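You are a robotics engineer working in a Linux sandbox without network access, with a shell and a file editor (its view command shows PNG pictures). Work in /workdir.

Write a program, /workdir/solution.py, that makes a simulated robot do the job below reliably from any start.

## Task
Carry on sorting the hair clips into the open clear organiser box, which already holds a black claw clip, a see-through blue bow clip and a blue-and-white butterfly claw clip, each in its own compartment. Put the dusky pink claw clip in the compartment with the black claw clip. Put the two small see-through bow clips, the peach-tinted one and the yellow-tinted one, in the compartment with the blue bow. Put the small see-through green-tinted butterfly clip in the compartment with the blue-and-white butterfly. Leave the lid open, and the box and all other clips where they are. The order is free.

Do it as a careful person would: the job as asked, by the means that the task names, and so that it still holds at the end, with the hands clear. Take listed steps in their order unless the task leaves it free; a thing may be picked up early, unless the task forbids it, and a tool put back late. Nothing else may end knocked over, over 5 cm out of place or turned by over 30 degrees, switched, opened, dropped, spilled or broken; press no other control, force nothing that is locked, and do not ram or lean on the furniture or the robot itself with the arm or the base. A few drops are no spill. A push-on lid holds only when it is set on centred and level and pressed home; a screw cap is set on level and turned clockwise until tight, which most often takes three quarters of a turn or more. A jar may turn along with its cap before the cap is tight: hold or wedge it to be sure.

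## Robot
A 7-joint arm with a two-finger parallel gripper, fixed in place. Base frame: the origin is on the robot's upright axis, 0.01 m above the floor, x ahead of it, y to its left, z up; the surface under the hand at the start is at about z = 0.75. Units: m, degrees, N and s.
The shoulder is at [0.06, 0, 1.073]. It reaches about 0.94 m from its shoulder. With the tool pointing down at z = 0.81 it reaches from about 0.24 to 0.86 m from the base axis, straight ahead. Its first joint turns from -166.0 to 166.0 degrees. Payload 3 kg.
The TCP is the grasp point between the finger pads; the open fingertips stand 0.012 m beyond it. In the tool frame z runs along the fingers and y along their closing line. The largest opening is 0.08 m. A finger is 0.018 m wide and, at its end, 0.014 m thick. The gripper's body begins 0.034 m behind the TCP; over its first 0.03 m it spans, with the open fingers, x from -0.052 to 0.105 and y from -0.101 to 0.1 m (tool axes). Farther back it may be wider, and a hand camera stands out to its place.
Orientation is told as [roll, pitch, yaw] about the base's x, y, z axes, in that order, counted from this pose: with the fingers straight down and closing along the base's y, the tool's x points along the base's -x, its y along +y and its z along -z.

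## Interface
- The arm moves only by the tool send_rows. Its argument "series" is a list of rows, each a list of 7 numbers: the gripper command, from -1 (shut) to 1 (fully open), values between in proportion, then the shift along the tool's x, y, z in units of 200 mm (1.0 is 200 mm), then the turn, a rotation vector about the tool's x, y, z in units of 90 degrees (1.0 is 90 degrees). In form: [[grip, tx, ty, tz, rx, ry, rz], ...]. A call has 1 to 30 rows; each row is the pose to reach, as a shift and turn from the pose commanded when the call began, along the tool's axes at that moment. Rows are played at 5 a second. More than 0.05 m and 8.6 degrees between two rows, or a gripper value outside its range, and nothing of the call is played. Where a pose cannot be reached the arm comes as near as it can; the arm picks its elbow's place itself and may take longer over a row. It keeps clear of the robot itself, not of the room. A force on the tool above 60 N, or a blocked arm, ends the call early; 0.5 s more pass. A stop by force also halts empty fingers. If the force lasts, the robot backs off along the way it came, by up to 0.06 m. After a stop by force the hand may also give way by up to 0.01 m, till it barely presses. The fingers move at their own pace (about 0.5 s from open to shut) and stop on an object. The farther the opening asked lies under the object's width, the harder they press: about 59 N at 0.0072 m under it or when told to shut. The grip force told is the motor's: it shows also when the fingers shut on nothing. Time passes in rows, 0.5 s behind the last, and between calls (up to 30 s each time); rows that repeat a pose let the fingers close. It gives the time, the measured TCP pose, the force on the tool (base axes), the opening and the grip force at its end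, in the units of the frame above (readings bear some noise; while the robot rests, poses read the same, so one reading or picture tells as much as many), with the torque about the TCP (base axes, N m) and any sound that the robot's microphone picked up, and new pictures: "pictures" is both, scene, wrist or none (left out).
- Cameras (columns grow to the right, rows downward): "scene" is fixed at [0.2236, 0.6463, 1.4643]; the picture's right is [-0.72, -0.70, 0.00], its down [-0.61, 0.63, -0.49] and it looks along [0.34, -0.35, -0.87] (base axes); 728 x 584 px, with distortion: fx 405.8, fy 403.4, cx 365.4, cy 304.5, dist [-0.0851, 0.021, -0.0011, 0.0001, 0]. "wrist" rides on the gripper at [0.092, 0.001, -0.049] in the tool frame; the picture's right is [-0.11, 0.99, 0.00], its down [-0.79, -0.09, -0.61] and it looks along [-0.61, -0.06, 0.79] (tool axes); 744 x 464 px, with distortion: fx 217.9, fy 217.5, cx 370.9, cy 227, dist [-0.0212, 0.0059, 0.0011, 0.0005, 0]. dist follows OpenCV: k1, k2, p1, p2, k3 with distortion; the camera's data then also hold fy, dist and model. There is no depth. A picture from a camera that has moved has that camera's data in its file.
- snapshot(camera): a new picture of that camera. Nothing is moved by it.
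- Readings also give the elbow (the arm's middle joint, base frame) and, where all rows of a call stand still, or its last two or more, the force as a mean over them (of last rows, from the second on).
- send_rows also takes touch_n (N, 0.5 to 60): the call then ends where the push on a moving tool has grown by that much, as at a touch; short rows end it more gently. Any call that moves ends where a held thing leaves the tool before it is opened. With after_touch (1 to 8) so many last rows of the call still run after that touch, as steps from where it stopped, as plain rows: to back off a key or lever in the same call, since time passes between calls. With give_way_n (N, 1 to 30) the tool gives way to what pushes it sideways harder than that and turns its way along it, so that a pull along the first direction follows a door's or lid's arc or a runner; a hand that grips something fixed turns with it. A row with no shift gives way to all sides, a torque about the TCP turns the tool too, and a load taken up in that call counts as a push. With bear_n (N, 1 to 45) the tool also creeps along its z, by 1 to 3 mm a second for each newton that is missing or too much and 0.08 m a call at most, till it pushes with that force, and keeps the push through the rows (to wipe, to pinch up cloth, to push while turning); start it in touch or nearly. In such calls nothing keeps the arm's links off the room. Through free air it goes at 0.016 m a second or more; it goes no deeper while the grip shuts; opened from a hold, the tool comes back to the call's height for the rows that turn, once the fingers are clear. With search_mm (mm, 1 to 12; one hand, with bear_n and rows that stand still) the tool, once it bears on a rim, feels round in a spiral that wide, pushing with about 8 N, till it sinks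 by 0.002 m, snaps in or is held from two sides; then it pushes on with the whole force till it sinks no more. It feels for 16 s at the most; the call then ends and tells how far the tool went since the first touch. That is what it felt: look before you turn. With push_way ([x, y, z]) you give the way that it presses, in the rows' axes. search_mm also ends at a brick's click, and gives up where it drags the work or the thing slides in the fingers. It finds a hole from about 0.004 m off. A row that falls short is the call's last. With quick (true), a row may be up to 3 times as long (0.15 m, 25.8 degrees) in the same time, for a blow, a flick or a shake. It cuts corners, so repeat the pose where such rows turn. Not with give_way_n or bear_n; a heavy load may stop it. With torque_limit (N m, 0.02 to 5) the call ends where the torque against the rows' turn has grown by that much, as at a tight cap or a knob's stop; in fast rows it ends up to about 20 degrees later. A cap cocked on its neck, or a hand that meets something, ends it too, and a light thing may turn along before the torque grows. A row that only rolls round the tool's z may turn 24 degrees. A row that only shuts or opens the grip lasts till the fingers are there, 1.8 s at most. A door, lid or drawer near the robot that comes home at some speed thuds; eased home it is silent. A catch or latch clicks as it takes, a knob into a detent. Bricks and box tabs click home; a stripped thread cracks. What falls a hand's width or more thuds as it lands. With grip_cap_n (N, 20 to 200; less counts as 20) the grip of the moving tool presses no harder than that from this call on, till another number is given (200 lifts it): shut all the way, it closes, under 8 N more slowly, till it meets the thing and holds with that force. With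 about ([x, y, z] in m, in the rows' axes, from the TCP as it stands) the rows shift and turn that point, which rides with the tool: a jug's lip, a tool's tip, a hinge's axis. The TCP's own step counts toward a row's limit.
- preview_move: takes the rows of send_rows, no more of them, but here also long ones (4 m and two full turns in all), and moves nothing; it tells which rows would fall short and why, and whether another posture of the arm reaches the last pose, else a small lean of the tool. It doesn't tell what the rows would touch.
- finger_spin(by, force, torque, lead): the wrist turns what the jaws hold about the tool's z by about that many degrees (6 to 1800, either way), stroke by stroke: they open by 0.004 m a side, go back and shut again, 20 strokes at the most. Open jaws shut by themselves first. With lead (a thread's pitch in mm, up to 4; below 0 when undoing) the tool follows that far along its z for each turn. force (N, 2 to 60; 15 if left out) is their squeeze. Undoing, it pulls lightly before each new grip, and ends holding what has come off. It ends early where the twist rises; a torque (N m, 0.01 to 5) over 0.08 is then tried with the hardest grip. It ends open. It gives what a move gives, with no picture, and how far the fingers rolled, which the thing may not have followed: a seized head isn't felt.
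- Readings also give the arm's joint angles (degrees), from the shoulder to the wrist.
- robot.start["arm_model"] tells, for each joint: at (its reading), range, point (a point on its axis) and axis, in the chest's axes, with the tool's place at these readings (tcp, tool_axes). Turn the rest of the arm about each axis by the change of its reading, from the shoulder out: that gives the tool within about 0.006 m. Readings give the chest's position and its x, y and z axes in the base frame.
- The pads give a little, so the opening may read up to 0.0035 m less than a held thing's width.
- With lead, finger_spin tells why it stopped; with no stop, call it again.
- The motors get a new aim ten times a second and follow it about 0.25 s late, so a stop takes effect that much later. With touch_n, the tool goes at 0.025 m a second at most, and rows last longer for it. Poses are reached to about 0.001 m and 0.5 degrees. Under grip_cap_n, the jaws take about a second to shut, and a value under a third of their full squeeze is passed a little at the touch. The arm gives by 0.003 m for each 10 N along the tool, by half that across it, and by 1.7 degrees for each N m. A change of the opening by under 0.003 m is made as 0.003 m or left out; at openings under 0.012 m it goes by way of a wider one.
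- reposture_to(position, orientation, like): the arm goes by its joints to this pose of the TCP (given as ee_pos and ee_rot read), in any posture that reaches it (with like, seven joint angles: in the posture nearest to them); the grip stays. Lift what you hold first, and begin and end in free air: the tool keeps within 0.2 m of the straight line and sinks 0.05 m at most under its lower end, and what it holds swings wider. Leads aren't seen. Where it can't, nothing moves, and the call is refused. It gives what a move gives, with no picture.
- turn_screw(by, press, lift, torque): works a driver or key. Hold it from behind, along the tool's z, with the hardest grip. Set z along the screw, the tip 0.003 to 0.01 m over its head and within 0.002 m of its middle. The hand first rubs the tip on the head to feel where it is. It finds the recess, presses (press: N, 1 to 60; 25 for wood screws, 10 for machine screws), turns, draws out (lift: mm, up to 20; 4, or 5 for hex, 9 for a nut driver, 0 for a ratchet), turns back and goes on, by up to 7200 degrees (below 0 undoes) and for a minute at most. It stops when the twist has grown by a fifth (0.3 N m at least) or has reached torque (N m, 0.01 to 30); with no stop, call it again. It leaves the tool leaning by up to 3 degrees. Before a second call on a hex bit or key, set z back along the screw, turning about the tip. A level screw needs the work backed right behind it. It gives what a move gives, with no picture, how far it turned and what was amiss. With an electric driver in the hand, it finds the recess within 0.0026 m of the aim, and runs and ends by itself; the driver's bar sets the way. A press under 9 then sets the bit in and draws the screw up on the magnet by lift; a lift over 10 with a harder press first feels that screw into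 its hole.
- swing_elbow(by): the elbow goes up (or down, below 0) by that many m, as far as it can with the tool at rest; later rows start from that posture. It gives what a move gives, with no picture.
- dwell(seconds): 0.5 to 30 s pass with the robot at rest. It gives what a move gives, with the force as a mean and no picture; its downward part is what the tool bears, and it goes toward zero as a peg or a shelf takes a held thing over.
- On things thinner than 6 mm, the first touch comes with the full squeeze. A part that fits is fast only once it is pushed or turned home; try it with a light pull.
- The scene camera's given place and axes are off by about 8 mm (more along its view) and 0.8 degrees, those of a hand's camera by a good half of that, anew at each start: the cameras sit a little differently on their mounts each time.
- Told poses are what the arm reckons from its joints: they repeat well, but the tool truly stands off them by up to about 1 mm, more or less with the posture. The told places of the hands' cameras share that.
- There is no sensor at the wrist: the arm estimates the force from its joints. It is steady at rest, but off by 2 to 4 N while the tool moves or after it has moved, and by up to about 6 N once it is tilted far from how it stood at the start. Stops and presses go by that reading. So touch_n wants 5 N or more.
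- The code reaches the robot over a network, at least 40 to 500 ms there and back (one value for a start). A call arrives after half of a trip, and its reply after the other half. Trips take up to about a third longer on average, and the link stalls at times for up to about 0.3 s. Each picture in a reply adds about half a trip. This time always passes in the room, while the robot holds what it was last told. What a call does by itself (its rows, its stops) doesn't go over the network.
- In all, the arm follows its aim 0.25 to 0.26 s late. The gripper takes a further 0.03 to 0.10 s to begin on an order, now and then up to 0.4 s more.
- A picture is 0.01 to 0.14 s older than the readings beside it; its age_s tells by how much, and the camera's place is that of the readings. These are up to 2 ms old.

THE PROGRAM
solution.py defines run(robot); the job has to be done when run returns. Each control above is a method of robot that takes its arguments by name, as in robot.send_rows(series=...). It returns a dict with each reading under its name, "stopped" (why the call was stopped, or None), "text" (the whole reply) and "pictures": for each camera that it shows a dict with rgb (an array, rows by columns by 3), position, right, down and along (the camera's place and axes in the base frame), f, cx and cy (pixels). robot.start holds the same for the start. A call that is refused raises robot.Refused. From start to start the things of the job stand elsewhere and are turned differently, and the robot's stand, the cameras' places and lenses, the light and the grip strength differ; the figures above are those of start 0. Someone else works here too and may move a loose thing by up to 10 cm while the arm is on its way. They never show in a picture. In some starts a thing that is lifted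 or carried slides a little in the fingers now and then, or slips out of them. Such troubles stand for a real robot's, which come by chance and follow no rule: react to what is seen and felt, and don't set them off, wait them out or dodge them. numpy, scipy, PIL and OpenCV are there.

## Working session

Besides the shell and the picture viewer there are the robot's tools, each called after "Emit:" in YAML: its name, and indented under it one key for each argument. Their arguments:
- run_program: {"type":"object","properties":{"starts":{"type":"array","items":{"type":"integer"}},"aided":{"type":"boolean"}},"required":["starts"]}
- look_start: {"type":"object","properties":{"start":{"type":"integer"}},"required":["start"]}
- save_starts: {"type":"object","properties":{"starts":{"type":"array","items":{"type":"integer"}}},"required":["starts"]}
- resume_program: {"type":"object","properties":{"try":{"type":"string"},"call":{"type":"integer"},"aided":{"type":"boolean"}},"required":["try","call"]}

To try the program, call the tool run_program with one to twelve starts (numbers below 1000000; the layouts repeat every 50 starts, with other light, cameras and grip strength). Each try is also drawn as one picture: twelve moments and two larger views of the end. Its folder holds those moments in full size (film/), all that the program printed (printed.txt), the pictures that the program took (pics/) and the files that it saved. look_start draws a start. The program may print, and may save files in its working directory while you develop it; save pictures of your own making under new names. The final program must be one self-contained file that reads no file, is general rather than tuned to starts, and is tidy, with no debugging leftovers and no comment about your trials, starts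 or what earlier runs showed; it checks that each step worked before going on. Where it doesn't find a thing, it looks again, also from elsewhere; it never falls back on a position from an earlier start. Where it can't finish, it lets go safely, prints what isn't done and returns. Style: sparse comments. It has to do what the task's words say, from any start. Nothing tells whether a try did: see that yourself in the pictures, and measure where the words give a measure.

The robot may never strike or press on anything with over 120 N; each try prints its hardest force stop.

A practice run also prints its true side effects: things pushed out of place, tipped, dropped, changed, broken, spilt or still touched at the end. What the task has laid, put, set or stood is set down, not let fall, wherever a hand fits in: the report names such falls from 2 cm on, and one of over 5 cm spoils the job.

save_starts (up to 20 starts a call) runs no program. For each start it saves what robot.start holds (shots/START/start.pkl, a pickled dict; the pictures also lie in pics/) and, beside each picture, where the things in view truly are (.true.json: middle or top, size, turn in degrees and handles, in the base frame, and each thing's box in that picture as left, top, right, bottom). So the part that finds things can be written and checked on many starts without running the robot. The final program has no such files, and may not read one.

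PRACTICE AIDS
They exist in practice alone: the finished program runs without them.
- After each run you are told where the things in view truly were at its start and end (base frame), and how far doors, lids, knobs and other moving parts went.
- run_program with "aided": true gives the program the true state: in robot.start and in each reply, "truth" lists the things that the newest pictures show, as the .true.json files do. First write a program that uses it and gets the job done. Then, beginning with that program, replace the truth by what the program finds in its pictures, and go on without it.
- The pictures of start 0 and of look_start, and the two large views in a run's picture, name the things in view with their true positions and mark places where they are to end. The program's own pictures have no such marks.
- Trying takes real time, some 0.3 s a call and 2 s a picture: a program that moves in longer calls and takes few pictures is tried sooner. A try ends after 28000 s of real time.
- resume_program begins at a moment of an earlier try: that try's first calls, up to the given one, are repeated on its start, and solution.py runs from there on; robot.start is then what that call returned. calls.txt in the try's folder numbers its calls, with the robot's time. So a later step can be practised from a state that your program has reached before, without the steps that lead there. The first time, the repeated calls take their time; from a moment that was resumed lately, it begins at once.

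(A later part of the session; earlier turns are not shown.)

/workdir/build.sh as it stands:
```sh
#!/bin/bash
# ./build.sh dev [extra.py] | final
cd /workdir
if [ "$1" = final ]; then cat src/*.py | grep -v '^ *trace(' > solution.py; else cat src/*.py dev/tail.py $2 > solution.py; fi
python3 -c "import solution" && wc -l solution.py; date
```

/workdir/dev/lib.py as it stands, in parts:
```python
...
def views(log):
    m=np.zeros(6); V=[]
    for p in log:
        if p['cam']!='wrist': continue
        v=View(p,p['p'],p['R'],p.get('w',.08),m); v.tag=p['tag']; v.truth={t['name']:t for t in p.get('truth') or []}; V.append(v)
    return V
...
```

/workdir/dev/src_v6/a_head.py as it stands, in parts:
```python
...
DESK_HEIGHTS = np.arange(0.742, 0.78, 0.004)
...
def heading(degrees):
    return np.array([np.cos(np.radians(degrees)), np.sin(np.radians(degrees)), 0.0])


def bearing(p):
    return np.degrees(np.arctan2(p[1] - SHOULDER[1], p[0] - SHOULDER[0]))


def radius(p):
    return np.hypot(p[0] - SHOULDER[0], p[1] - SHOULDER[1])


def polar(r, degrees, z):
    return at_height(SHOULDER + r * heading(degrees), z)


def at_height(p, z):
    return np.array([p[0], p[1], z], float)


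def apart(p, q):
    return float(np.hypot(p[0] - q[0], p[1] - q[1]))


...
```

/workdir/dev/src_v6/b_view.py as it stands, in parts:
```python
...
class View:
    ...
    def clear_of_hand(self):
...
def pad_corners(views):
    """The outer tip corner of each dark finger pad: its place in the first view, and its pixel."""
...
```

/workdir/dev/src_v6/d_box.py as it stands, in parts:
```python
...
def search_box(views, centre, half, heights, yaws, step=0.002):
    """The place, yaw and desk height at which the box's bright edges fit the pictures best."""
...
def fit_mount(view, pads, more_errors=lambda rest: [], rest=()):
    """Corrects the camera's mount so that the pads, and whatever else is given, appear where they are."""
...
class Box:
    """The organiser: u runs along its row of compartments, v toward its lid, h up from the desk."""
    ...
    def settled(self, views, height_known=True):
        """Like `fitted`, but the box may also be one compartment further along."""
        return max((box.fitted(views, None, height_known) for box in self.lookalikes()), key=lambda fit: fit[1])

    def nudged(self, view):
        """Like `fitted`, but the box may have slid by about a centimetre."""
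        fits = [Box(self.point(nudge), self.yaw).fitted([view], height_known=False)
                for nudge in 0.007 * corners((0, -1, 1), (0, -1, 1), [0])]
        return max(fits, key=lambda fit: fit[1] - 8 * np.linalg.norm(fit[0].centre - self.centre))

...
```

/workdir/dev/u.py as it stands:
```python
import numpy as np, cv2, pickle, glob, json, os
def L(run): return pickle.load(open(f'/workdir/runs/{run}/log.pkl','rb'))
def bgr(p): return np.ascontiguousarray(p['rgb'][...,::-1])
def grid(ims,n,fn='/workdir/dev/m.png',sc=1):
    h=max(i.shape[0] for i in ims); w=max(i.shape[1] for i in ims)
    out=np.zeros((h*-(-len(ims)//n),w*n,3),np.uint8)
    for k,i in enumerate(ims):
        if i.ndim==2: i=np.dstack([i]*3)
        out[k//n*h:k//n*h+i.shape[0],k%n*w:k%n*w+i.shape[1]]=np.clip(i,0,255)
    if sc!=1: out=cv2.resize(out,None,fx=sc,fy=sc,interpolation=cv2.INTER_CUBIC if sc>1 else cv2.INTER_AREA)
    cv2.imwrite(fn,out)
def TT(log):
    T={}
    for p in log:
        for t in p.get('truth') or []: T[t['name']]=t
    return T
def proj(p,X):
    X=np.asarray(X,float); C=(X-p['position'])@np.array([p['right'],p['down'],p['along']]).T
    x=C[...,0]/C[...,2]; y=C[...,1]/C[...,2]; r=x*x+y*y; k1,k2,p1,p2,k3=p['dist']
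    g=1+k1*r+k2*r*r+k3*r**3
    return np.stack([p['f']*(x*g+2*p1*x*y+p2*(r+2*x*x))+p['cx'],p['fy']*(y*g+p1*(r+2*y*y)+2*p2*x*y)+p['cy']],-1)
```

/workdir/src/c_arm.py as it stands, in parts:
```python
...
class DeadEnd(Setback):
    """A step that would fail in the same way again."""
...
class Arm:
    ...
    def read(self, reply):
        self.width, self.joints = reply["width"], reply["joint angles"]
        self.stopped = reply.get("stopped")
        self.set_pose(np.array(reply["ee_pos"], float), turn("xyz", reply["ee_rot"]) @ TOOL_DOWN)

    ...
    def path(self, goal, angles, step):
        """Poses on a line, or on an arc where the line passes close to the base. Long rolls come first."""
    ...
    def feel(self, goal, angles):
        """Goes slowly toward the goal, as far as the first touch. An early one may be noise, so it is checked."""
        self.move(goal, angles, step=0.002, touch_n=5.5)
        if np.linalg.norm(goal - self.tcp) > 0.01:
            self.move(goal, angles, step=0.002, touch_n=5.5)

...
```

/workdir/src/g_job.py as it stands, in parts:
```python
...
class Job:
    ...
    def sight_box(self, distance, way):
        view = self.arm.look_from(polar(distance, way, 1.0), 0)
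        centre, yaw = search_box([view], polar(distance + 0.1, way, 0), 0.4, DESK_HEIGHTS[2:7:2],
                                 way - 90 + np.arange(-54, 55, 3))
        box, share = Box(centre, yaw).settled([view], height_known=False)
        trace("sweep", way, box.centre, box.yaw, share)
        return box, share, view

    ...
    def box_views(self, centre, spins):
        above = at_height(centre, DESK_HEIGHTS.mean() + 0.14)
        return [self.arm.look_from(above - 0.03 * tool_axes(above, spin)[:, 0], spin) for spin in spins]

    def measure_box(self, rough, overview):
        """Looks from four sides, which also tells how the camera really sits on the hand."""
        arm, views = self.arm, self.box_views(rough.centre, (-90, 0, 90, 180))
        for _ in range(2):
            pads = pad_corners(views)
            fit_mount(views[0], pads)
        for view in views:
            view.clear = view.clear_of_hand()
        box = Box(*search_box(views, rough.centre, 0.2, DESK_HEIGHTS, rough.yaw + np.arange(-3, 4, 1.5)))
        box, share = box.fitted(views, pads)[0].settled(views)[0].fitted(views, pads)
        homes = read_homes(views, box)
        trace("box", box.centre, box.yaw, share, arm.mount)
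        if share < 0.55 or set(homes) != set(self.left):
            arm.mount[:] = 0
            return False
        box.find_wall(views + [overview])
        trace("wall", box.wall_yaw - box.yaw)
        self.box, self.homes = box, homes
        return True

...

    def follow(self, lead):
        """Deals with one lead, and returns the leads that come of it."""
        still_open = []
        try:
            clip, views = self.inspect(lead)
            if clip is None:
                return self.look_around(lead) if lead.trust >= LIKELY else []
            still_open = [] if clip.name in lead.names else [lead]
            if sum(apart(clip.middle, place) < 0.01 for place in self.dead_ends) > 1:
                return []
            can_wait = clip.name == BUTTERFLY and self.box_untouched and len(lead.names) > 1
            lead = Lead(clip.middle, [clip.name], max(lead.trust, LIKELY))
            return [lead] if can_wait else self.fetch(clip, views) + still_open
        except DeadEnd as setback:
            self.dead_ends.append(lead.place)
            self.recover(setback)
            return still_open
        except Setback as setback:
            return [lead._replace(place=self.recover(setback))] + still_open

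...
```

```bash
cd /workdir; cut -c1-150 runs/046_start312/state.txt | grep -v '^#'; echo; grep -h 'SHORT\|unwind' runs/046_*/state.txt | cut -c1-150 | head -40
```

```text
   4 p1 sweep 15 [0.6665 0.0241 0.7725] -94.11 0.2188
  11 p2 sweep 45 [0.8524 0.3131 0.7497] -0.01695 0.03226
  20 p3 sweep -15 [0.6494 -0.3802 0.7723] -59.19 0.25
  26 p4 sweep -30 [0.5547 -0.4572 0.7484] -83.48 0.1875
  32 p5 sweep 0 [0.5998 0.0392 0.7517] -85.95 0.2
  39 p6 sweep 30 [0.6052 0.1421 0.7652] -101.4 0.1
  46 p7 sweep 60 [0.1765 0.6707 0.7630] -2.278 0.06667
  53 p8 sweep 100 [0.0747 0.6656 0.7628] -2.254 0.3438
  59 p9 sweep 88.73 [0.1318 0.6788 0.7154] -2.221 0.375
  64 p10 sweep 75 [-0.0386 0.7959 0.7495] -3.201 0.1905
  71 p11 sweep 50 [0.6572 0.3814 0.7493] -33.72 0.03333
  77 p12 sweep 25 [0.8343 0.1444 0.7679] -93.16 0.2414
  83 p13 sweep 0 [0.7578 -0.2766 0.7421] -92 0.2174
  89 p14 sweep -25 [0.7423 -0.2056 0.7662] -141.6 0.3125
  94 p15 sweep -16.77 [0.7159 -0.3708 0.7612] -109.8 0.2188
 100 p16 sweep -50 [0.6834 -0.4243 0.7616] -160.6 0.2812
 106 p17 sweep -75 [0.0880 -0.7040 0.7596] -182.5 0.0625
 113 p18 sweep -100 [0.0886 -0.7015 0.7561] -182.9 0.25

  60 p8 unwind from (-12.4 17.3 76.4 118.4 -19.6 59.2 -31.5) [0.0007 -0.0006 0.0001]
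  63 p8 unwind to (58.6 4.6 1.5 119 -0.2 56.6 -44.8) [0.0006 0.0002 0.0005] None
 147 p24 unwind from (-18.8 8.1 -56.5 119 7.9 56.9 -50.9) [0.0001 -0.0003 0.0001]
 149 p24 unwind to (-69.5 4.6 -4.4 119 0.7 56.6 -45.5) [0.0000 -0.0003 0.0003] None
 300 p47 unwind from (-78.5 6.7 46.1 118.9 -6.2 56.8 -40.7) [0.0007 0.0001 -0.0004]
 302 p47 unwind to (-35 4.4 1.4 119.3 -0.5 56.2 -44.6) [-0.0001 0.0003 0.0001] None
 420 p66 SHORT [-0.0004 0.0015 -0.0046] 0.6614 0.8544 [20.6075 0.3392 0.2344] (-55.1 35.4 -3.6 102 3.5 42.4 -22.9)
 200 p38 unwind from (-0.2 6.7 -51.9 119.5 6.5 56.1 -50) [-0.0001 0.0001 0.0006]
 202 p38 unwind to (-44.5 4.6 -6.6 119.1 0.8 56.6 -45.7) [0.0001 -0.0002 0.0003] None
  24 p3 unwind from (-31.9 28.8 84.5 117.6 -32.6 63.4 -22.4) [0.0006 -0.0003 -0.0002]
  27 p3 unwind to (39.1 4.6 6.2 119.1 -0.4 56.5 -44.5) [0.0003 -0.0001 0.0001] None
```

```bash
cd /workdir; cat src/d_box.py
```

```text
# ---------------------------------------------------------------- the box

PITCH = 0.0375
DIVIDER_TOP = 0.0528
FLOOR = 0.0018
RIM = 0.055
HALF_LENGTH, HALF_WIDTH = 0.112, 0.0472
DIVIDERS = PITCH * np.arange(-2, 3)
MIDDLES = PITCH * np.arange(-2.5, 3)
OUTLINE_MIDDLE, OUTLINE_HALF = np.array([0.0, 0.062]), np.array([0.119, 0.118])


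def log_grey(view):
    return np.log(view.rgb.mean(-1).astype(np.float32) + 8)


def line_votes(flat, seen, step, offsets, length):
    """How well faint bright lines run down the picture at these offsets from each cell."""
    smooth = cv2.GaussianBlur(flat, (0, 0), sigmaX=0.0013 / step, sigmaY=0.004 / step)
    ridge = -cv2.Sobel(smooth, -1, 2, 0, ksize=1) * (0.001 / step) ** 2
    votes = seen * np.tanh(ridge / 0.003) / (1 + cv2.blur(ridge ** 2, (7, 7)) / 0.02 ** 2)
    votes = cv2.blur(votes, (1, int(length / step) | 1), borderType=cv2.BORDER_CONSTANT)
    return sum(cv2.warpAffine(votes, np.float32([[1, 0, -offset / step], [0, 1, 0]]), votes.shape[::-1])
               for offset in offsets) / len(offsets)


def search_box(views, centre, half, heights, yaws, step=0.002):
    """The place, yaw and desk height at which the box's bright edges fit the pictures best."""
    best = (-1.0, None, None)
    for desk in heights:
        layers = [[view.sample(Sheet(at_height(centre, desk + level), half, step).points(), log_grey(view))
                   for view in views] for level in (DIVIDER_TOP, FLOOR)]
        for yaw in yaws:
            sheet = Sheet(at_height(centre, desk), half, step, yaw)
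            rotation = cv2.getRotationMatrix2D((sheet.half, sheet.half), yaw, 1.0)
            across = along = 0.0
            for layer, flare in zip(layers, (0.0027, 0.0)):
                ends, sides = np.outer([HALF_LENGTH + flare, HALF_WIDTH + flare], [-1, 1])
                for maps in layer:
                    flat, seen = (cv2.warpAffine(np.float32(m), rotation, m.shape) for m in maps)
                    across += line_votes(flat, seen, step, [*DIVIDERS, *ends], 0.09)
                    along += line_votes(flat.T, seen.T, step, sides, 0.215).T
            _, top, _, cell = cv2.minMaxLoc(np.minimum(across + along, 3 * across) / (4 * len(views)))
            if top > best[0]:
                best = (top, sheet.point(cell), yaw)
    return best[1:]


def box_edges():
    """Pieces of the box's bright edges, in its own frame."""
    edges = [[(u, v, DIVIDER_TOP), (u, v + 0.026, DIVIDER_TOP)] for u in DIVIDERS for v in (-0.039, -0.013, 0.013)]
    edges += [[(u, -0.036, FLOOR), (u, -0.004, FLOOR)] for u in (-HALF_LENGTH, *DIVIDERS, HALF_LENGTH)]
    edges += [[(u, v, FLOOR), (u + 0.04, v, FLOOR)] for u in np.arange(-0.1, 0.09, 0.04)
              for v in (-HALF_WIDTH, HALF_WIDTH)]
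    edges = np.array(edges)
    return edges[:, :1] + np.linspace(0, 1, 25)[:, None] * (edges[:, 1:] - edges[:, :1])


def trace_edges(view, edges, span):
    """Which edges show near their expected place, their middle pixels, and their normals in mm per pixel."""
    pixels = view.project(edges)
    place, axes = view.pose()
    normal = (pixels[:, -1] - pixels[:, 0])[:, ::-1] * [1, -1]
    normal /= np.linalg.norm(normal, axis=1, keepdims=True)
    scale = 0.001 * view.focal[0] / np.maximum((edges[:, 12] - place) @ axes[:, 2:], 0.02)
    offsets = np.arange(-60, 61) * 0.1
    spots = pixels[:, :, None] + (normal * scale)[:, None, None] * offsets[:, None]
    profiles = ndimage.map_coordinates(log_grey(view), [spots[..., 1], spots[..., 0]], order=1, mode="nearest")
    ridge = np.median(-36 * ndimage.gaussian_filter1d(profiles, 6, axis=2, order=2), axis=1)
    ridge[:, np.abs(offsets) > span] = -1
    found = offsets[ridge.argmax(1)]
    shown = view.sample(edges)[1].all(1) & (ridge.max(1) > 0.01) & (np.abs(found) < span - 0.2)
    return shown, (pixels[:, 12] + normal * scale * found[:, None])[shown], (normal / scale)[shown]


def fit_mount(view, pads, more_errors=lambda rest: [], rest=()):
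    """Corrects the camera's mount so that the pads, and whatever else is given, appear where they are."""
    spread = np.array([0.004] * 3 + [0.007] * 3)

    def errors(x):
        view.mount[:] = x[:6]
        return np.r_[0.7 * (view.project(pads[0]) - pads[1]).ravel(), 0.15 * x[:6] / spread, more_errors(x[6:])]

    loss = "cauchy" if len(rest) else "linear"
    x = least_squares(errors, np.r_[view.mount, rest], loss=loss, f_scale=0.4, x_scale="jac").x
    view.mount[:] = x[:6]
    return x[6:]


class Box:
    """The organiser: u runs along its row of compartments, v toward its lid, h up from the desk."""

    def __init__(self, centre, yaw, wall_yaw=None):
        self.centre, self.yaw, self.wall_yaw = np.array(centre, float), yaw, wall_yaw
        self.axes = turn("z", yaw)

    def point(self, local):
        return self.centre + np.asarray(local, float) @ self.axes.T

    def local(self, point):
        return (np.asarray(point) - self.centre) @ self.axes

    def gap(self, points):
        """Level distance from the box and its open lid."""
        beyond = np.maximum(np.abs(self.local(points)[..., :2] - OUTLINE_MIDDLE) - OUTLINE_HALF, 0)
        return np.linalg.norm(beyond, axis=-1)

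    def kept_off(self, place, gap):
        """The place, moved straight out from the nearest side to that distance if it is closer."""
        if self.gap(place) >= gap:
            return place
        local = self.local(place)[:2] - OUTLINE_MIDDLE
        lacks = OUTLINE_HALF + gap - np.abs(local)
        return place + self.axes[:, lacks.argmin()] * np.copysign(lacks.min(), local[lacks.argmin()])

    def hides(self, place, view):
        ray = np.linspace(place, view.pose()[0], 30)
        return self.gap(ray[self.local(ray)[:, 2] < RIM]).min() < 0.015

    def find_wall(self, views):
        """The box need not stand square to the wall behind its lid, whose long edges tell its direction."""
        def strength(yaw):
            points = Sheet(self.point([0, 0.4, 0]), 0.3, 0.004, yaw).points()[35:115]
            rows = [(np.tanh((blur(flat, 1) - blur(flat, 3)) / 0.02) * seen).mean(1)
                    for flat, seen in (view.sample(points, log_grey(view)) for view in views)]
            return np.square(rows).sum()

        self.wall_yaw = max(self.yaw + np.arange(-35, 36), key=strength)

    def wall_gap(self, points):
        along, toward, _ = ((points - self.centre) @ turn("z", self.wall_yaw)).T
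        return 0.19 - 0.1 * np.abs(along) - toward

    def lookalikes(self):
        return [Box(self.point([shift, 0, 0]), self.yaw) for shift in (0, -PITCH, PITCH)]

    def settled(self, views, height_known=True):
        """Like `fitted`, but the box may also be one compartment further along."""
        return max((box.fitted(views, None, height_known) for box in self.lookalikes()), key=lambda fit: fit[1])

    def nudged(self, view):
        """Like `fitted`, but the box may have slid by about a centimetre."""
        fits = [Box(self.point(nudge), self.yaw).fitted([view], height_known=False)
                for nudge in 0.007 * corners((0, -1, 1), (0, -1, 1), [0])]
        return max(fits, key=lambda fit: fit[1] - 8 * np.linalg.norm(fit[0].centre - self.centre))

    def fitted(self, views, pads=None, height_known=True):
        """The box moved onto its edges in the pictures, and the share of edges that agree with it."""
        edges, x = box_edges(), np.r_[self.centre, self.yaw]
        for span in (4.0, 3.0, 2.0, 2.0):
            traces = [trace_edges(view, Box(x[:3], x[3]).point(edges), span) for view in views]

            def errors(x):
                middles = Box(x[:3], x[3]).point(edges[:, 12])
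                return np.concatenate([((view.project(middles[shown]) - pixels) * normal).sum(1)
                                       for view, (shown, pixels, normal) in zip(views, traces)])

            if pads:
                x = fit_mount(views[0], pads, errors, x)
            else:
                unit = np.array([0.001, 0.001, 0.0 if height_known else 0.001, 0.5])
                x = x + unit * least_squares(lambda step: np.r_[errors(x + unit * step), 0.01 * step],
                                             np.zeros(4), loss="cauchy", f_scale=0.2 * span).x
        box = Box(x[:3], x[3])
        in_sight = sum(view.sample(box.point(edges))[1].all(1).sum() for view in views)
        return box, (np.abs(errors(x)) < 0.5).sum() / max(in_sight, 15 * len(views))
```

```bash
cd /workdir/dev; cat > t64.py <<'EOF'
from lib import *
l=L('046_start312'); V=views(l)
T=V[0].truth; c=np.mean([T[f'organiser box {k} compartment']['top'] for k in('first','third','fifth')],0); yaw=T['organiser box first compartment']['yaw']; c=at_height(c+.01875*heading(yaw),c[2]-.003); print(c,yaw,bearing(c),radius(c))
for k in (0,4,5,11,12):
    b,s=Box(c,yaw).nudged(V[k]); f=search_box([V[k]],c,.4,DESK_HEIGHTS,yaw+np.arange(-6,7,1.5)); print(k,s,np.round(b.centre-c,4),round(b.yaw-yaw,1),'| fine search',np.round(f[0]-c,3),f[1]-yaw,Box(*f).settled([V[k]],False)[1])
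cv2.imwrite('/tmp/a.png',np.hstack([V[0].rgb,V[5].rgb])[...,::-1])
EOF
python3 t64.py; grep -h sweep ../runs/0[234]*/state.txt | awk '{print $NF}' | sort -n | awk '{b=int($1*20); h[b]++} END{for(i=0;i<=20;i++) printf "%.2f:%d ", i/20, h[i]}'
```

```text
[0.76735203 0.1452757  0.751     ] -93.0 11.605998413302872 0.722116284357767
0 0.8387096774193549 [-0.0039 -0.004  -0.0134] -0.1 | fine search [-0.008 -0.004 -0.009] 0.0 0.8387096774193549
4 0.13333333333333333 [ 0.0018 -0.0074 -0.0055] -8.3 | fine search [-0.153 -0.073 -0.001] -6.0 0.15625
5 0.90625 [-0.0032 -0.0048 -0.0158] 0.1 | fine search [-0.01  -0.003 -0.009] 0.0 0.875
11 0.90625 [-0.0031 -0.0045 -0.0144] 0.1 | fine search [-0.003  0.034 -0.009] -1.5 0.875
12 0.78125 [ 0.0103 -0.0039 -0.0114] -0.2 | fine search [-0.006 -0.004 -0.009] 0.0 0.75
0.00:11 0.05:17 0.10:17 0.15:30 0.20:16 0.25:22 0.30:21 0.35:2 0.40:4 0.45:4 0.50:5 0.55:6 0.60:5 0.65:13 0.70:11 0.75:16 0.80:15 0.85:14 0.90:12 0.95:9 1.00:3 
```

View /tmp/a.png

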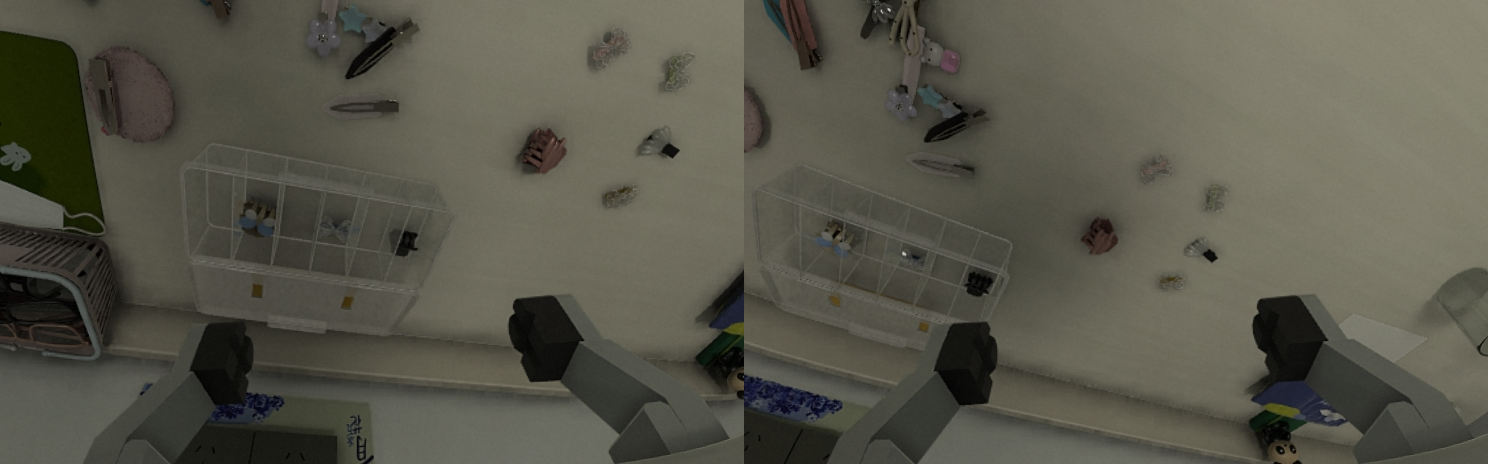

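```bash
cd /workdir/dev; cat > t65.py <<'EOF'
from lib import *
import time
l=L('046_start312'); V=views(l)
T=V[0].truth; print(T['clear organiser box']); c=np.mean([T[f'organiser box {k} compartment']['top'] for k in('first','third','fifth')],0); yaw=T['organiser box first compartment']['yaw']; c=at_height(c+.01875*heading(yaw),c[2]-.003)
for W in ([V[0]],[V[1]],[V[2]],V[:4],V[4:8]):
    V[0].mount[:]=0
    for _ in range(3):
        pads=pad_corners(W); fit_mount(W[0],pads); print(np.round(V[0].mount*1e3,1),end=' ')
    b,s=Box(c,yaw).nudged(V[0]); print(round(s,2),np.round(b.centre-c,4))
EOF
python3 t65.py; sed -n '/^def pad_corners/,$p' ../src/b_view.py; grep -n 'PAD' ../src/b_view.py | head -5; grep -h ' box \[' ../runs/0*/state.txt | sed 's/.*\[//; s/\]//' | python3 -c "
import sys,numpy as np
a=np.loadtxt(sys.stdin)*1e3; print(len(a),a.mean(0).round(1),a.std(0).round(1),a.min(0),a.max(0))"; grep -h ' box \[' ../runs/0*/state.txt | awk '{print $6}' | tr -d ']' | sort -n | sed -n '1,3p;$p'
```

```text
{'name': 'clear organiser box', 'centre': [0.764, 0.145, 0.778], 'size': [0.23, 0.106, 0.055], 'yaw': -93.0, 'tilt': 0, 'foot_top_z': [0.751, 0.806]}
[ 3.2  8.  -8.2 -3.1  0.7 -2.5] [ 2.9  8.  -8.5 -3.4 -0.3 -6.4] [ 2.9  7.9 -8.4 -3.4 -0.4 -6.6] 0.97 [-0.0014 -0.0012 -0.0013]
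[ 3.1  8.  -8.3 -3.2  0.3 -4.1] [ 2.9  7.9 -8.5 -3.3 -0.2 -6.1] [ 2.9  7.9 -8.4 -3.4 -0.4 -6.6] 0.94 [-0.0014 -0.0012 -0.0013]
[ 3.2  7.9 -8.  -3.1  0.7 -2.7] [ 3.   7.9 -8.4 -3.3  0.  -5.1] [ 3.   7.9 -8.3 -3.2  0.1 -4.8] 0.94 [-0.0016 -0.001  -0.0014]
[ 3.1  8.  -8.2 -3.3  0.2 -4.7] [ 2.9  7.9 -8.4 -3.3 -0.2 -6.1] [ 2.9  7.9 -8.4 -3.3 -0.3 -6.3] 0.94 [-0.0014 -0.0011 -0.0013]
[ 3.1  8.  -8.2 -3.3  0.2 -4.7] [ 2.9  7.9 -8.4 -3.4 -0.3 -6.4] [ 2.9  7.9 -8.4 -3.4 -0.4 -6.6] 0.94 [-0.0015 -0.0012 -0.0013]
def pad_corners(views):
    """The outer tip corner of each dark finger pad: its place in the first view, and its pixel."""
    view = views[0]
    same = [v.rgb.mean(-1) for v in views if abs(v.width - view.width) < 0.0003]
    grey = blur(np.log(np.percentile(same, 60, axis=0) + 8).astype(np.float32), 0.7)
    rises = np.gradient(grey)[::-1]
    along = np.linspace(0, 1, 10)[:, None, None]
    edges = (PAD_EDGES[:, 0] + along * (PAD_EDGES[:, 1] - PAD_EDGES[:, 0]))
    places, pixels = [], []
    for side in (-1, 1):
        outline, corner = (view.tcp + ((part + [0, view.width / 2, 0]) * [1, side, 1]) @ view.tool_axes.T
                           for part in (edges, PAD_CORNER))
        line = view.project(outline)
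        outward = np.gradient(line, axis=0)[..., ::-1] * [side, -side]
        outward /= np.linalg.norm(outward, axis=-1, keepdims=True)
        shift = np.zeros(2)
        for span, step in ((0.12 * view.focal[0], 1.0), (1.0, 0.1)):
            shifts = shift + corners(*[np.arange(-span, span, step)] * 2)
            spots = np.moveaxis(line + shifts[:, None, None], -1, 0)[::-1]
            rise = sum(ndimage.map_coordinates(rises[k], spots, order=1 if step == 1 else 3) * outward[..., k]
                       for k in (0, 1))
            shift = shifts[np.tanh(rise / 0.25).sum((1, 2)).argmax()]
        places.append(corner)
        pixels.append(view.project(corner) + shift)
    return np.array(places), np.array(pixels)

4:PAD_CORNER = np.array([0.0085, 0.0092, 0.0099])
5:PAD_EDGES = np.array([[[0.0085, 0.0015, 0.0099], [0.0085, 0.0082, 0.0099]],
98:    edges = (PAD_EDGES[:, 0] + along * (PAD_EDGES[:, 1] - PAD_EDGES[:, 0]))
102:                           for part in (edges, PAD_CORNER))
133 [ 1.3  1.  -0.6 -2.5  2.1  0.2] [2.7 2.7 5.3 5.7 4.8 5.6] [ -5.8  -6.2 -11.3 -16.4  -9.8 -14.3] [ 7.4  6.8 11.4 11.8 15.8 17.1]
0.7501
0.7501
0.7502
0.7690
```

```bash
cd /workdir; python3 - <<'EOF'
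p='src/d_box.py'; s=open(p).read()
s=s.replace('''    return x[6:]


class Box:''','''    return x[6:]


def calibrate(views):
    """Finds how the camera really sits on the hand, and gives the pad corners that tell it."""
    views[0].mount[:] = 0
    for _ in range(2):
        pads = pad_corners(views)
        fit_mount(views[0], pads)
    for view in views:
        view.clear = view.clear_of_hand()
    return pads


class Box:''')
open(p,'w').write(s)
p='src/g_job.py'; s=open(p).read()
def rep(a,b):
    global s
    assert s.count(a)==1,a
    s=s.replace(a,b)
rep('''        centre, yaw = search_box([view], polar(distance + 0.1, way, 0), 0.4, DESK_HEIGHTS[2:7:2],''','''        calibrate([view])
        centre, yaw = search_box([view], polar(distance + 0.1, way, 0), 0.4, DESK_HEIGHTS[::2],''')
rep('''        """Looks from four sides, which also tells how the camera really sits on the hand."""
        arm, views = self.arm, self.box_views(rough.centre, (-90, 0, 90, 180))
        for _ in range(2):
            pads = pad_corners(views)
            fit_mount(views[0], pads)
        for view in views:
            view.clear = view.clear_of_hand()
''','''        """Looks from four sides, which also refines the camera's place on the hand."""
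        views = self.box_views(rough.centre, (-90, 0, 90, 180))
        pads = calibrate(views)
''')
rep('''share, arm.mount)''','''share, self.arm.mount)''')
rep('''            arm.mount[:] = 0
            return False''','''            return False''')
open(p,'w').write(s)
EOF
cd dev; cat > t66.py <<'EOF'
from lib import *
import time
cv2.setNumThreads(1)
def job(run):
    V=views(L(run)); out=[]
    T={}
    for v in V[:6]: T.update(v.truth)
    c=np.mean([T[f'organiser box {k} compartment']['top'] for k in('first','third','fifth')],0); yaw=T['organiser box first compartment']['yaw']; c=at_height(c+.01875*heading(yaw),c[2]-.003)
    for v in V:
        way=bearing(v.tcp)
        if v.tag!='sight_box' or abs(way-bearing(c))>32: continue
        r=[]
        for new in (0,1):
            t0=time.time()
            if new: calibrate([v])
            else: v.mount[:]=0; v.clear=v.clear_of_hand()
            f=search_box([v],polar(radius(v.tcp)+.1,way,0),.4,DESK_HEIGHTS[::2] if new else DESK_HEIGHTS[2:7:2],way-90+np.arange(-54,55,3))
            b,s=Box(*f).settled([v],False); r.append('%.2f %3.0fmm %.0fs'%(s,apart(b.centre,c)*1e3,time.time()-t0))
        out.append(f'{run} off {way-bearing(c):4.0f} old {r[0]} new {r[1]}')
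    return '\n'.join(out)
def safe(run):
    try: return job(run)
    except KeyError as e: return f'{run} {e}'
from multiprocessing import Pool
for s in Pool(2).map(safe,[os.path.basename(d) for d in sorted(glob.glob('/workdir/runs/04[456]_*'))]+['034_start101','038_start253'],1): print(s)
EOF
timeout 570 python3 t66.py
```

```text
044_start300 off   -2 old 0.78   2mm 2s new 0.75   1mm 4s
045_start300 off   -2 old 0.81   3mm 2s new 0.78   1mm 4s
046_start312 off    3 old 0.22 100mm 3s new 0.91   2mm 4s
046_start312 off  -27 old 0.22 557mm 2s new 0.62   4mm 4s
046_start312 off  -12 old 0.19 187mm 2s new 0.73   3mm 4s
046_start312 off   18 old 0.25  20mm 2s new 0.97   1mm 4s
046_start312 off   13 old 0.24  67mm 2s new 0.97   1mm 4s
046_start312 off  -12 old 0.72   5mm 2s new 0.81   2mm 4s
046_start312 off  -28 old 0.25 483mm 2s new 0.23 268mm 4s
046_start313 off  -10 old 0.33  36mm 2s new 0.34   0mm 4s
046_start313 off    0 old 0.56   4mm 2s new 0.59   1mm 4s
046_start315 off   27 old 0.50  73mm 2s new 0.62  37mm 4s
046_start321 off   25 old 0.78   2mm 2s new 0.53  10mm 4s
046_start322 off   16 old 0.81   2mm 2s new 0.81   0mm 4s
046_start327 off   22 old 0.28  35mm 2s new 0.84   1mm 4s
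046_start336 off    3 old 0.84   5mm 2s new 0.81   1mm 4s
046_start357 off    9 old 0.75   4mm 2s new 0.91   2mm 4s
034_start101 off    5 old 0.97   6mm 2s new 0.97   2mm 4s
038_start253 off    3 old 1.00   7mm 2s new 1.00   1mm 4s
```

```bash
cd /workdir; grep -v ' lead \|homes\|^#\| match \|sweep' runs/046_start336/state.txt | cut -c1-200 | awk '$1>150'; echo; grep -v 'None None' runs/046_start336/moves.txt | sed 's/\[[^]]*\] \[[^]]*\] \([A-Za-z]\)/\1/' | cut -c1-200 | grep -v 'touch' | head
```

```text
 163 p32 grasp ((1 (-21 -0 0) 0.0439 True 0))
 176 p32 down green butterfly [-0.0000 -0.0007 0.0003]
 179 p32 shut green butterfly 0.0308 0.0299 | inhand [-0.  1.  5.] y-4 t0
 183 p33 SETBACK the clip has slipped out [-0.2414 -0.1344 0.0499]
 192 p35 grasp ((97 (153 29 -16) 0.0449 False 0.03156))
 214 p37 down yellow bow [-0.0001 0.0001 -0.0001]
 216 p37 shut yellow bow 0.0313 0.0309 | inhand [-4. -0.  7.] y-3 t0
 229 p38 set down [-0.1178 0.0259 0.0039] 0 None
 273 p46 grasp ((1 (3 -0 0) 0.0439 True 0))
 286 p46 down green butterfly [0.0006 0.0003 0.0003]
 289 p46 shut green butterfly 0.0308 0.0299 | inhand [1. 1. 5.] y2 t0
 304 p48 refit [-0.0013 0.0067 -0.0007] 1.706 0.8
 314 p51 remeasure [-0.0007 0.0067 0.0000] 1.859 0.7158
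 319 p52 placed green butterfly | clear 0 -2 28 y0 t0 | blue  -20 19 16 y-8 t27 | green 53 -20 8 y116 t177
 319 p53 change 0.729
 328 p55 grasp ((7 (86 -0 0) 0.0449 True 0.01759))
 341 p55 down yellow bow [-0.0002 0.0002 0.0003]
 344 p55 shut yellow bow 0.031 0.0309 | inhand [-2. -1.  6.] y-4 t36
 353 p57 refit [-0.0002 -0.0002 -0.0000] 0.1022 0.9545
 360 p57 lowered yellow bow [0.0006 -0.0055 0.0289] 0.031 None | inhand [-2. -1.  6.] y-5 t26 | clear 0 -2 28 y0 t0 | blue  -20 19 16 y-8 t27 | yello -21 -5 35 y-95 t26
 376 p59 refit [0.0000 -0.0001 -0.0002] 0.05876 0.9545
 376 p59 placed yellow bow | clear 0 -2 28 y-0 t0 | blue  -20 22 16 y-13 t27 | yello -21 -2 21 y-88 t3
 376 p60 change 0.8463
 384 p62 claw 158 0.04225 0.03689 17 -0.5643
 390 p64 claw 162 0.03661 0.03374 17 -0.5654
 390 p64 grasp ((0 (44 -0 0) 0.05111 True 6.119e-07))
 398 p64 down pink claw [0.0001 -0.0002 -0.0002]
 401 p64 shut pink claw 0.0358 0.03711 | inhand [-0. -1. 26.] y-1 t104
 410 p66 refit [-0.0000 0.0003 -0.0006] -0.1017 0.8947
 419 p66 lowered pink claw [0.0005 -0.0071 0.0345] 0.0358 None | inhand [-0. -0. 27.] y-1 t104 | clear 0 -2 28 y0 t0 | blue  -20 21 16 y-13 t27 | pink  -94 -7 20 y89 t104
 436 p68 refit [-0.0001 0.0001 -0.0006] -0.01907 0.8947
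 436 p68 placed pink claw | clear 0 -3 28 y0 t0 | blue  -20 21 16 y-13 t27 | pink  -92 -7 10 y91 t104
 436 p69 change 0.8956

101.7 17 [0.5394, 0.3062, 0.7684] 0.0419 stopped in row 16: the force on the tool changed by as much as was asked; the commanded pose now lies on the row's line, as far along as the tool got None
175.8 17 [0.5518, 0.4021, 0.7684] 0.0439 stopped in row 15: the force on the tool changed by as much as was asked; the commanded pose now lies on the row's line, as far along as the tool got None
183.0 18 [0.5722, 0.3482, 0.806] 0.0112 stopped in row 5: the held thing left the tool; the commanded pose is now the measured one None
213.7 16 [0.7569, 0.3676, 0.7709] 0.0446 stopped in row 16: the force on the tool changed by as much as was asked; the commanded pose now lies on the row's line, as far along as the tool got None
223.6 17 [0.6397, 0.3941, 0.797] 0.0119 stopped in row 6: the held thing left the tool; the commanded pose is now the measured one None
286.0 17 [0.5188, 0.5041, 0.7684] 0.045 stopped in row 16: the force on the tool changed by as much as was asked; the commanded pose now lies on the row's line, as far along as the tool got None
299.6 4 [0.7713, 0.0955, 0.8311] 0.0 stopped in row 4: the held thing left the tool; the commanded pose is now the measured one None
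341.1 17 [0.6006, 0.3627, 0.7684] 0.0446 stopped in row 16: the force on the tool changed by as much as was asked; the commanded pose now lies on the row's line, as far along as the tool got None
```

```bash
cd /workdir; grep -v ' lead \|homes\|^#\|sweep\|refit' runs/046_start321/state.txt | cut -c1-190 | awk '$1>60 && $1<470' | grep -v 'match.*((0.[12]' ; echo; grep 'lowered\|placed\|refit' runs/046_start336/state.txt | awk '$1<150' | cut -c1-190
```

```text
  82 p19 match [0.6757 -0.2447 0.7663] ((0.7729 pea up) (0.5303 pea fl) (0.4583 pea re))
  82 p19 grasp ((23 (-11 -0 0) 0.0419 True 0.05359))
  92 p21 grasp ((1 (-11 -0 0) 0.0419 True 0))
 102 p21 down peach bow [-0.0001 -0.0003 0.0006]
 104 p21 shut peach bow 0.0289 0.0279 | inhand [-0. -0.  7.] y-2 t0
 120 p23 lowered peach bow [0.0003 -0.0015 0.0204] 0.0286 None | inhand [0. 1. 7.] y-12 t0 | clear -1 -3 27 y0 t0 | blue  -19 18 11 y-3 t0 | peach -18 -2 26 y78 t0
 135 p25 placed peach bow | clear -1 -3 27 y0 t0 | blue  -20 17 16 y-3 t30 | peach -19 -7 10 y78 t13
 135 p26 change 0.7393
 143 p28 match [0.6488 -0.3111 0.7663] ((0.648 yel up) (0.5654 pea up) (0.3798 pea no))
 143 p28 grasp ((36 (-44 -0 0) 0.03765 True 1.1e-05))
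 156 p28 down yellow bow [0.0001 -0.0004 0.0004]
 159 p28 shut yellow bow 0 0.02365 | inhand [68. 58.  7.] y-5 t0
 159 p29 SETBACK the fingers shut on nothing [-0.1447 -0.1184 0.0124]
 177 p33 new things [0.5977 0.5130 0.2526]
 190 p37 match [0.4009 -0.3347 0.7663] ((0.76 gre up) (0.4127 gre re) (0.4104 gre no))
 190 p37 grasp ((79 (62 -0 0) 0.0369 True 0.1241))
 200 p38 unwind from (-0.2 6.7 -51.9 119.5 6.5 56.1 -50) [-0.0001 0.0001 0.0006]
 202 p38 unwind to (-44.5 4.6 -6.6 119.1 0.8 56.6 -45.7) [0.0001 -0.0002 0.0003] None
 204 p39 grasp ((76 (62 -0 0) 0.0369 True 0.1226))
 213 p39 down green butterfly [0.0003 -0.0006 0.0003]
 215 p39 shut green butterfly 0.0309 0.0299 | inhand [-0.  0.  7.] y0 t0
 228 p41 lowered green butterfly [0.0002 -0.0126 0.0386] 0.0309 None | inhand [1. 0. 7.] y1 t0 | clear -1 -3 27 y0 t0 | blue  -20 17 16 y-3 t30 | green 57 -13 44 y-90 t0
 243 p43 placed green butterfly | clear -1 -4 27 y0 t0 | blue  -21 17 16 y-3 t28 | green 56 -13 17 y-82 t57
 243 p44 change 0.6598
 262 p48 match [0.6806 -0.2263 0.7663] ((0.5579 yel up) (0.4909 pea up) (0.3397 pea re))
 262 p48 grasp ((24 (35 -0 0) 0.0449 True 0.05815))
 273 p50 grasp ((21 (35 -0 0) 0.0449 True 0.05072))
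 281 p50 down yellow bow [0.0000 0.0005 0.0004]
 284 p50 shut yellow bow 0.0312 0.0309 | inhand [-0.  0.  7.] y-2 t0
 298 p52 lowered yellow bow [-0.0004 -0.0062 0.0297] 0.0312 None | inhand [0. 0. 6.] y-2 t0 | clear 0 -4 27 y0 t0 | blue  -20 17 16 y-3 t28 | yello -19 -6 36 y88 t0
 313 p54 placed yellow bow | clear -0 -3 27 y0 t0 | blue  -20 19 16 y1 t28 | yello -19 -5 20 y55 t3
 313 p55 change 0.8314
 321 p57 claw 116 0.04089 0.03628 17 -0.545
 326 p59 claw 114 0.03637 0.03338 17 -0.5073
 326 p59 grasp ((0 (48 -0 0) 0.05087 True 0))
 334 p59 down pink claw [-0.0000 -0.0001 0.0002]
 337 p59 shut pink claw 0.0359 0.03687 | inhand [ 1.  0. 27.] y-2 t104
 349 p61 placed pink claw | clear 0 -4 27 y0 t0 | blue  -20 19 16 y1 t28 | pink  -87 -89 16 y112 t0
 349 p62 change 0.2525
 352 p62 SETBACK the clip does not show in its compartment [-0.0940 -0.1098 0.0965]
 357 p64 claw 164 0.03518 0.03495 17 -0.6579
 363 p66 claw 158 0.03369 0.02768 17 -0.6413
 363 p66 grasp ((163 (12 -0 0) 0.04218 False 0.12))
 377 p68 down pink claw [-0.0005 0.0002 -0.0006]
 381 p68 shut pink claw 0.0265 0.02818 | inhand [1. 6. 8.] y5 t0
 389 p69 set down [-0.0565 0.0795 0.0023] 0.0265 None
 403 p71 claw 64 0.03772 0.03426 17 -0.6719
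 409 p73 claw 162 0.03338 0.02805 17 -0.6481
 409 p73 grasp ((0 (102 -0 0) 0.04788 True 0))
 416 p73 down pink claw [-0.0007 -0.0002 0.0002]
 419 p73 shut pink claw 0.026 0.03388 | inhand [-11.   0.  18.] y-12 t0
 421 p74 SETBACK the clip does not sit right in the fingers [-0.1049 -0.1853 0.0331]
 427 p76 claw 46 0.03813 0.03681 17 -0.6929
 432 p78 claw 144 0.03485 0.02792 17 -0.6591
 432 p78 grasp ((0 (84 -0 0) 0.04935 True 0))
 440 p78 down pink claw [0.0005 0.0001 -0.0000]
 443 p78 shut pink claw 0.0255 0.03535 | inhand [-12.  -1.  18.] y-15 t0
 445 p79 SETBACK the clip does not sit right in the fingers [-0.1109 -0.1867 0.0330]
 451 p81 claw 38 0.03552 0.03522 17 -0.6252
 456 p83 claw 124 0.03571 0.02739 17 -0.6158
 456 p83 grasp ((0 (63 -0 0) 0.05021 True 0))
 464 p83 down pink claw [0.0003 -0.0001 -0.0005]
 467 p83 shut pink claw 0.0268 0.03621 | inhand [-10.   1.  18.] y-7 t0
 469 p84 SETBACK the clip does not sit right in the fingers [-0.1172 -0.1869 0.0340]

  31 p6 refit [-0.0001 0.0003 -0.0004] 0.09879 0.8947
  34 p7 refit [0.0002 -0.0001 -0.0003] -0.05048 0.913
  37 p8 refit [-0.0004 -0.0005 -0.0000] 0.1194 0.8125
 113 p23 refit [0.0000 -0.0000 -0.0002] -0.07607 0.9565
 121 p23 lowered peach bow [0.0002 -0.0024 0.0194] 0.0288 None | inhand [ 0. -0.  6.] y1 t1 | clear -0 -2 28 y-0 t0 | blue  -19 19 11 y-3 t0 | peach -18 -2 26 y91 t1
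 137 p25 refit [-0.0002 0.0001 -0.0001] -0.02787 0.8696
 137 p25 placed peach bow | clear -0 -2 28 y-0 t0 | blue  -19 18 11 y-3 t1 | peach -18 -8 10 y85 t0
```

```bash
cd /workdir; python3 - <<'EOF'
def edit(p,*pairs):
    s=open(p).read()
    for a,b in pairs:
        assert s.count(a)==1,a
        s=s.replace(a,b)
    open(p,'w').write(s)
edit('src/c_arm.py',('''so it is checked."""
''','''so it is checked."""
        if apart(self.tcp, goal) > 0.015:
            raise DeadEnd("the hand does not get over its goal")
'''))
edit('src/g_job.py',('''            if sum(apart(clip.middle, place) < 0.01 for place in self.dead_ends) > 1:
''','''            if self.hopeless(clip.middle):
'''),('''    def follow(self, lead):
''','''    def hopeless(self, place):
        return (sum(apart(place, end) < 0.01 for end in self.dead_ends) > 1
                or sum(apart(place, grasp.tcp) < 0.015 for grasp in self.failed_grasps) > 7)

    def follow(self, lead):
'''))
EOF
./build.sh final; grep -c 'trace(' solution.py; awk 'length>120' solution.py | wc -l; python3 -m pyflakes solution.py 2>&1 | head -3; cp solution.py dev/final_v3.py
```

```text
1290 solution.py
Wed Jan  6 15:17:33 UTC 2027
0
0
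python3.13: No module named pyflakes
```

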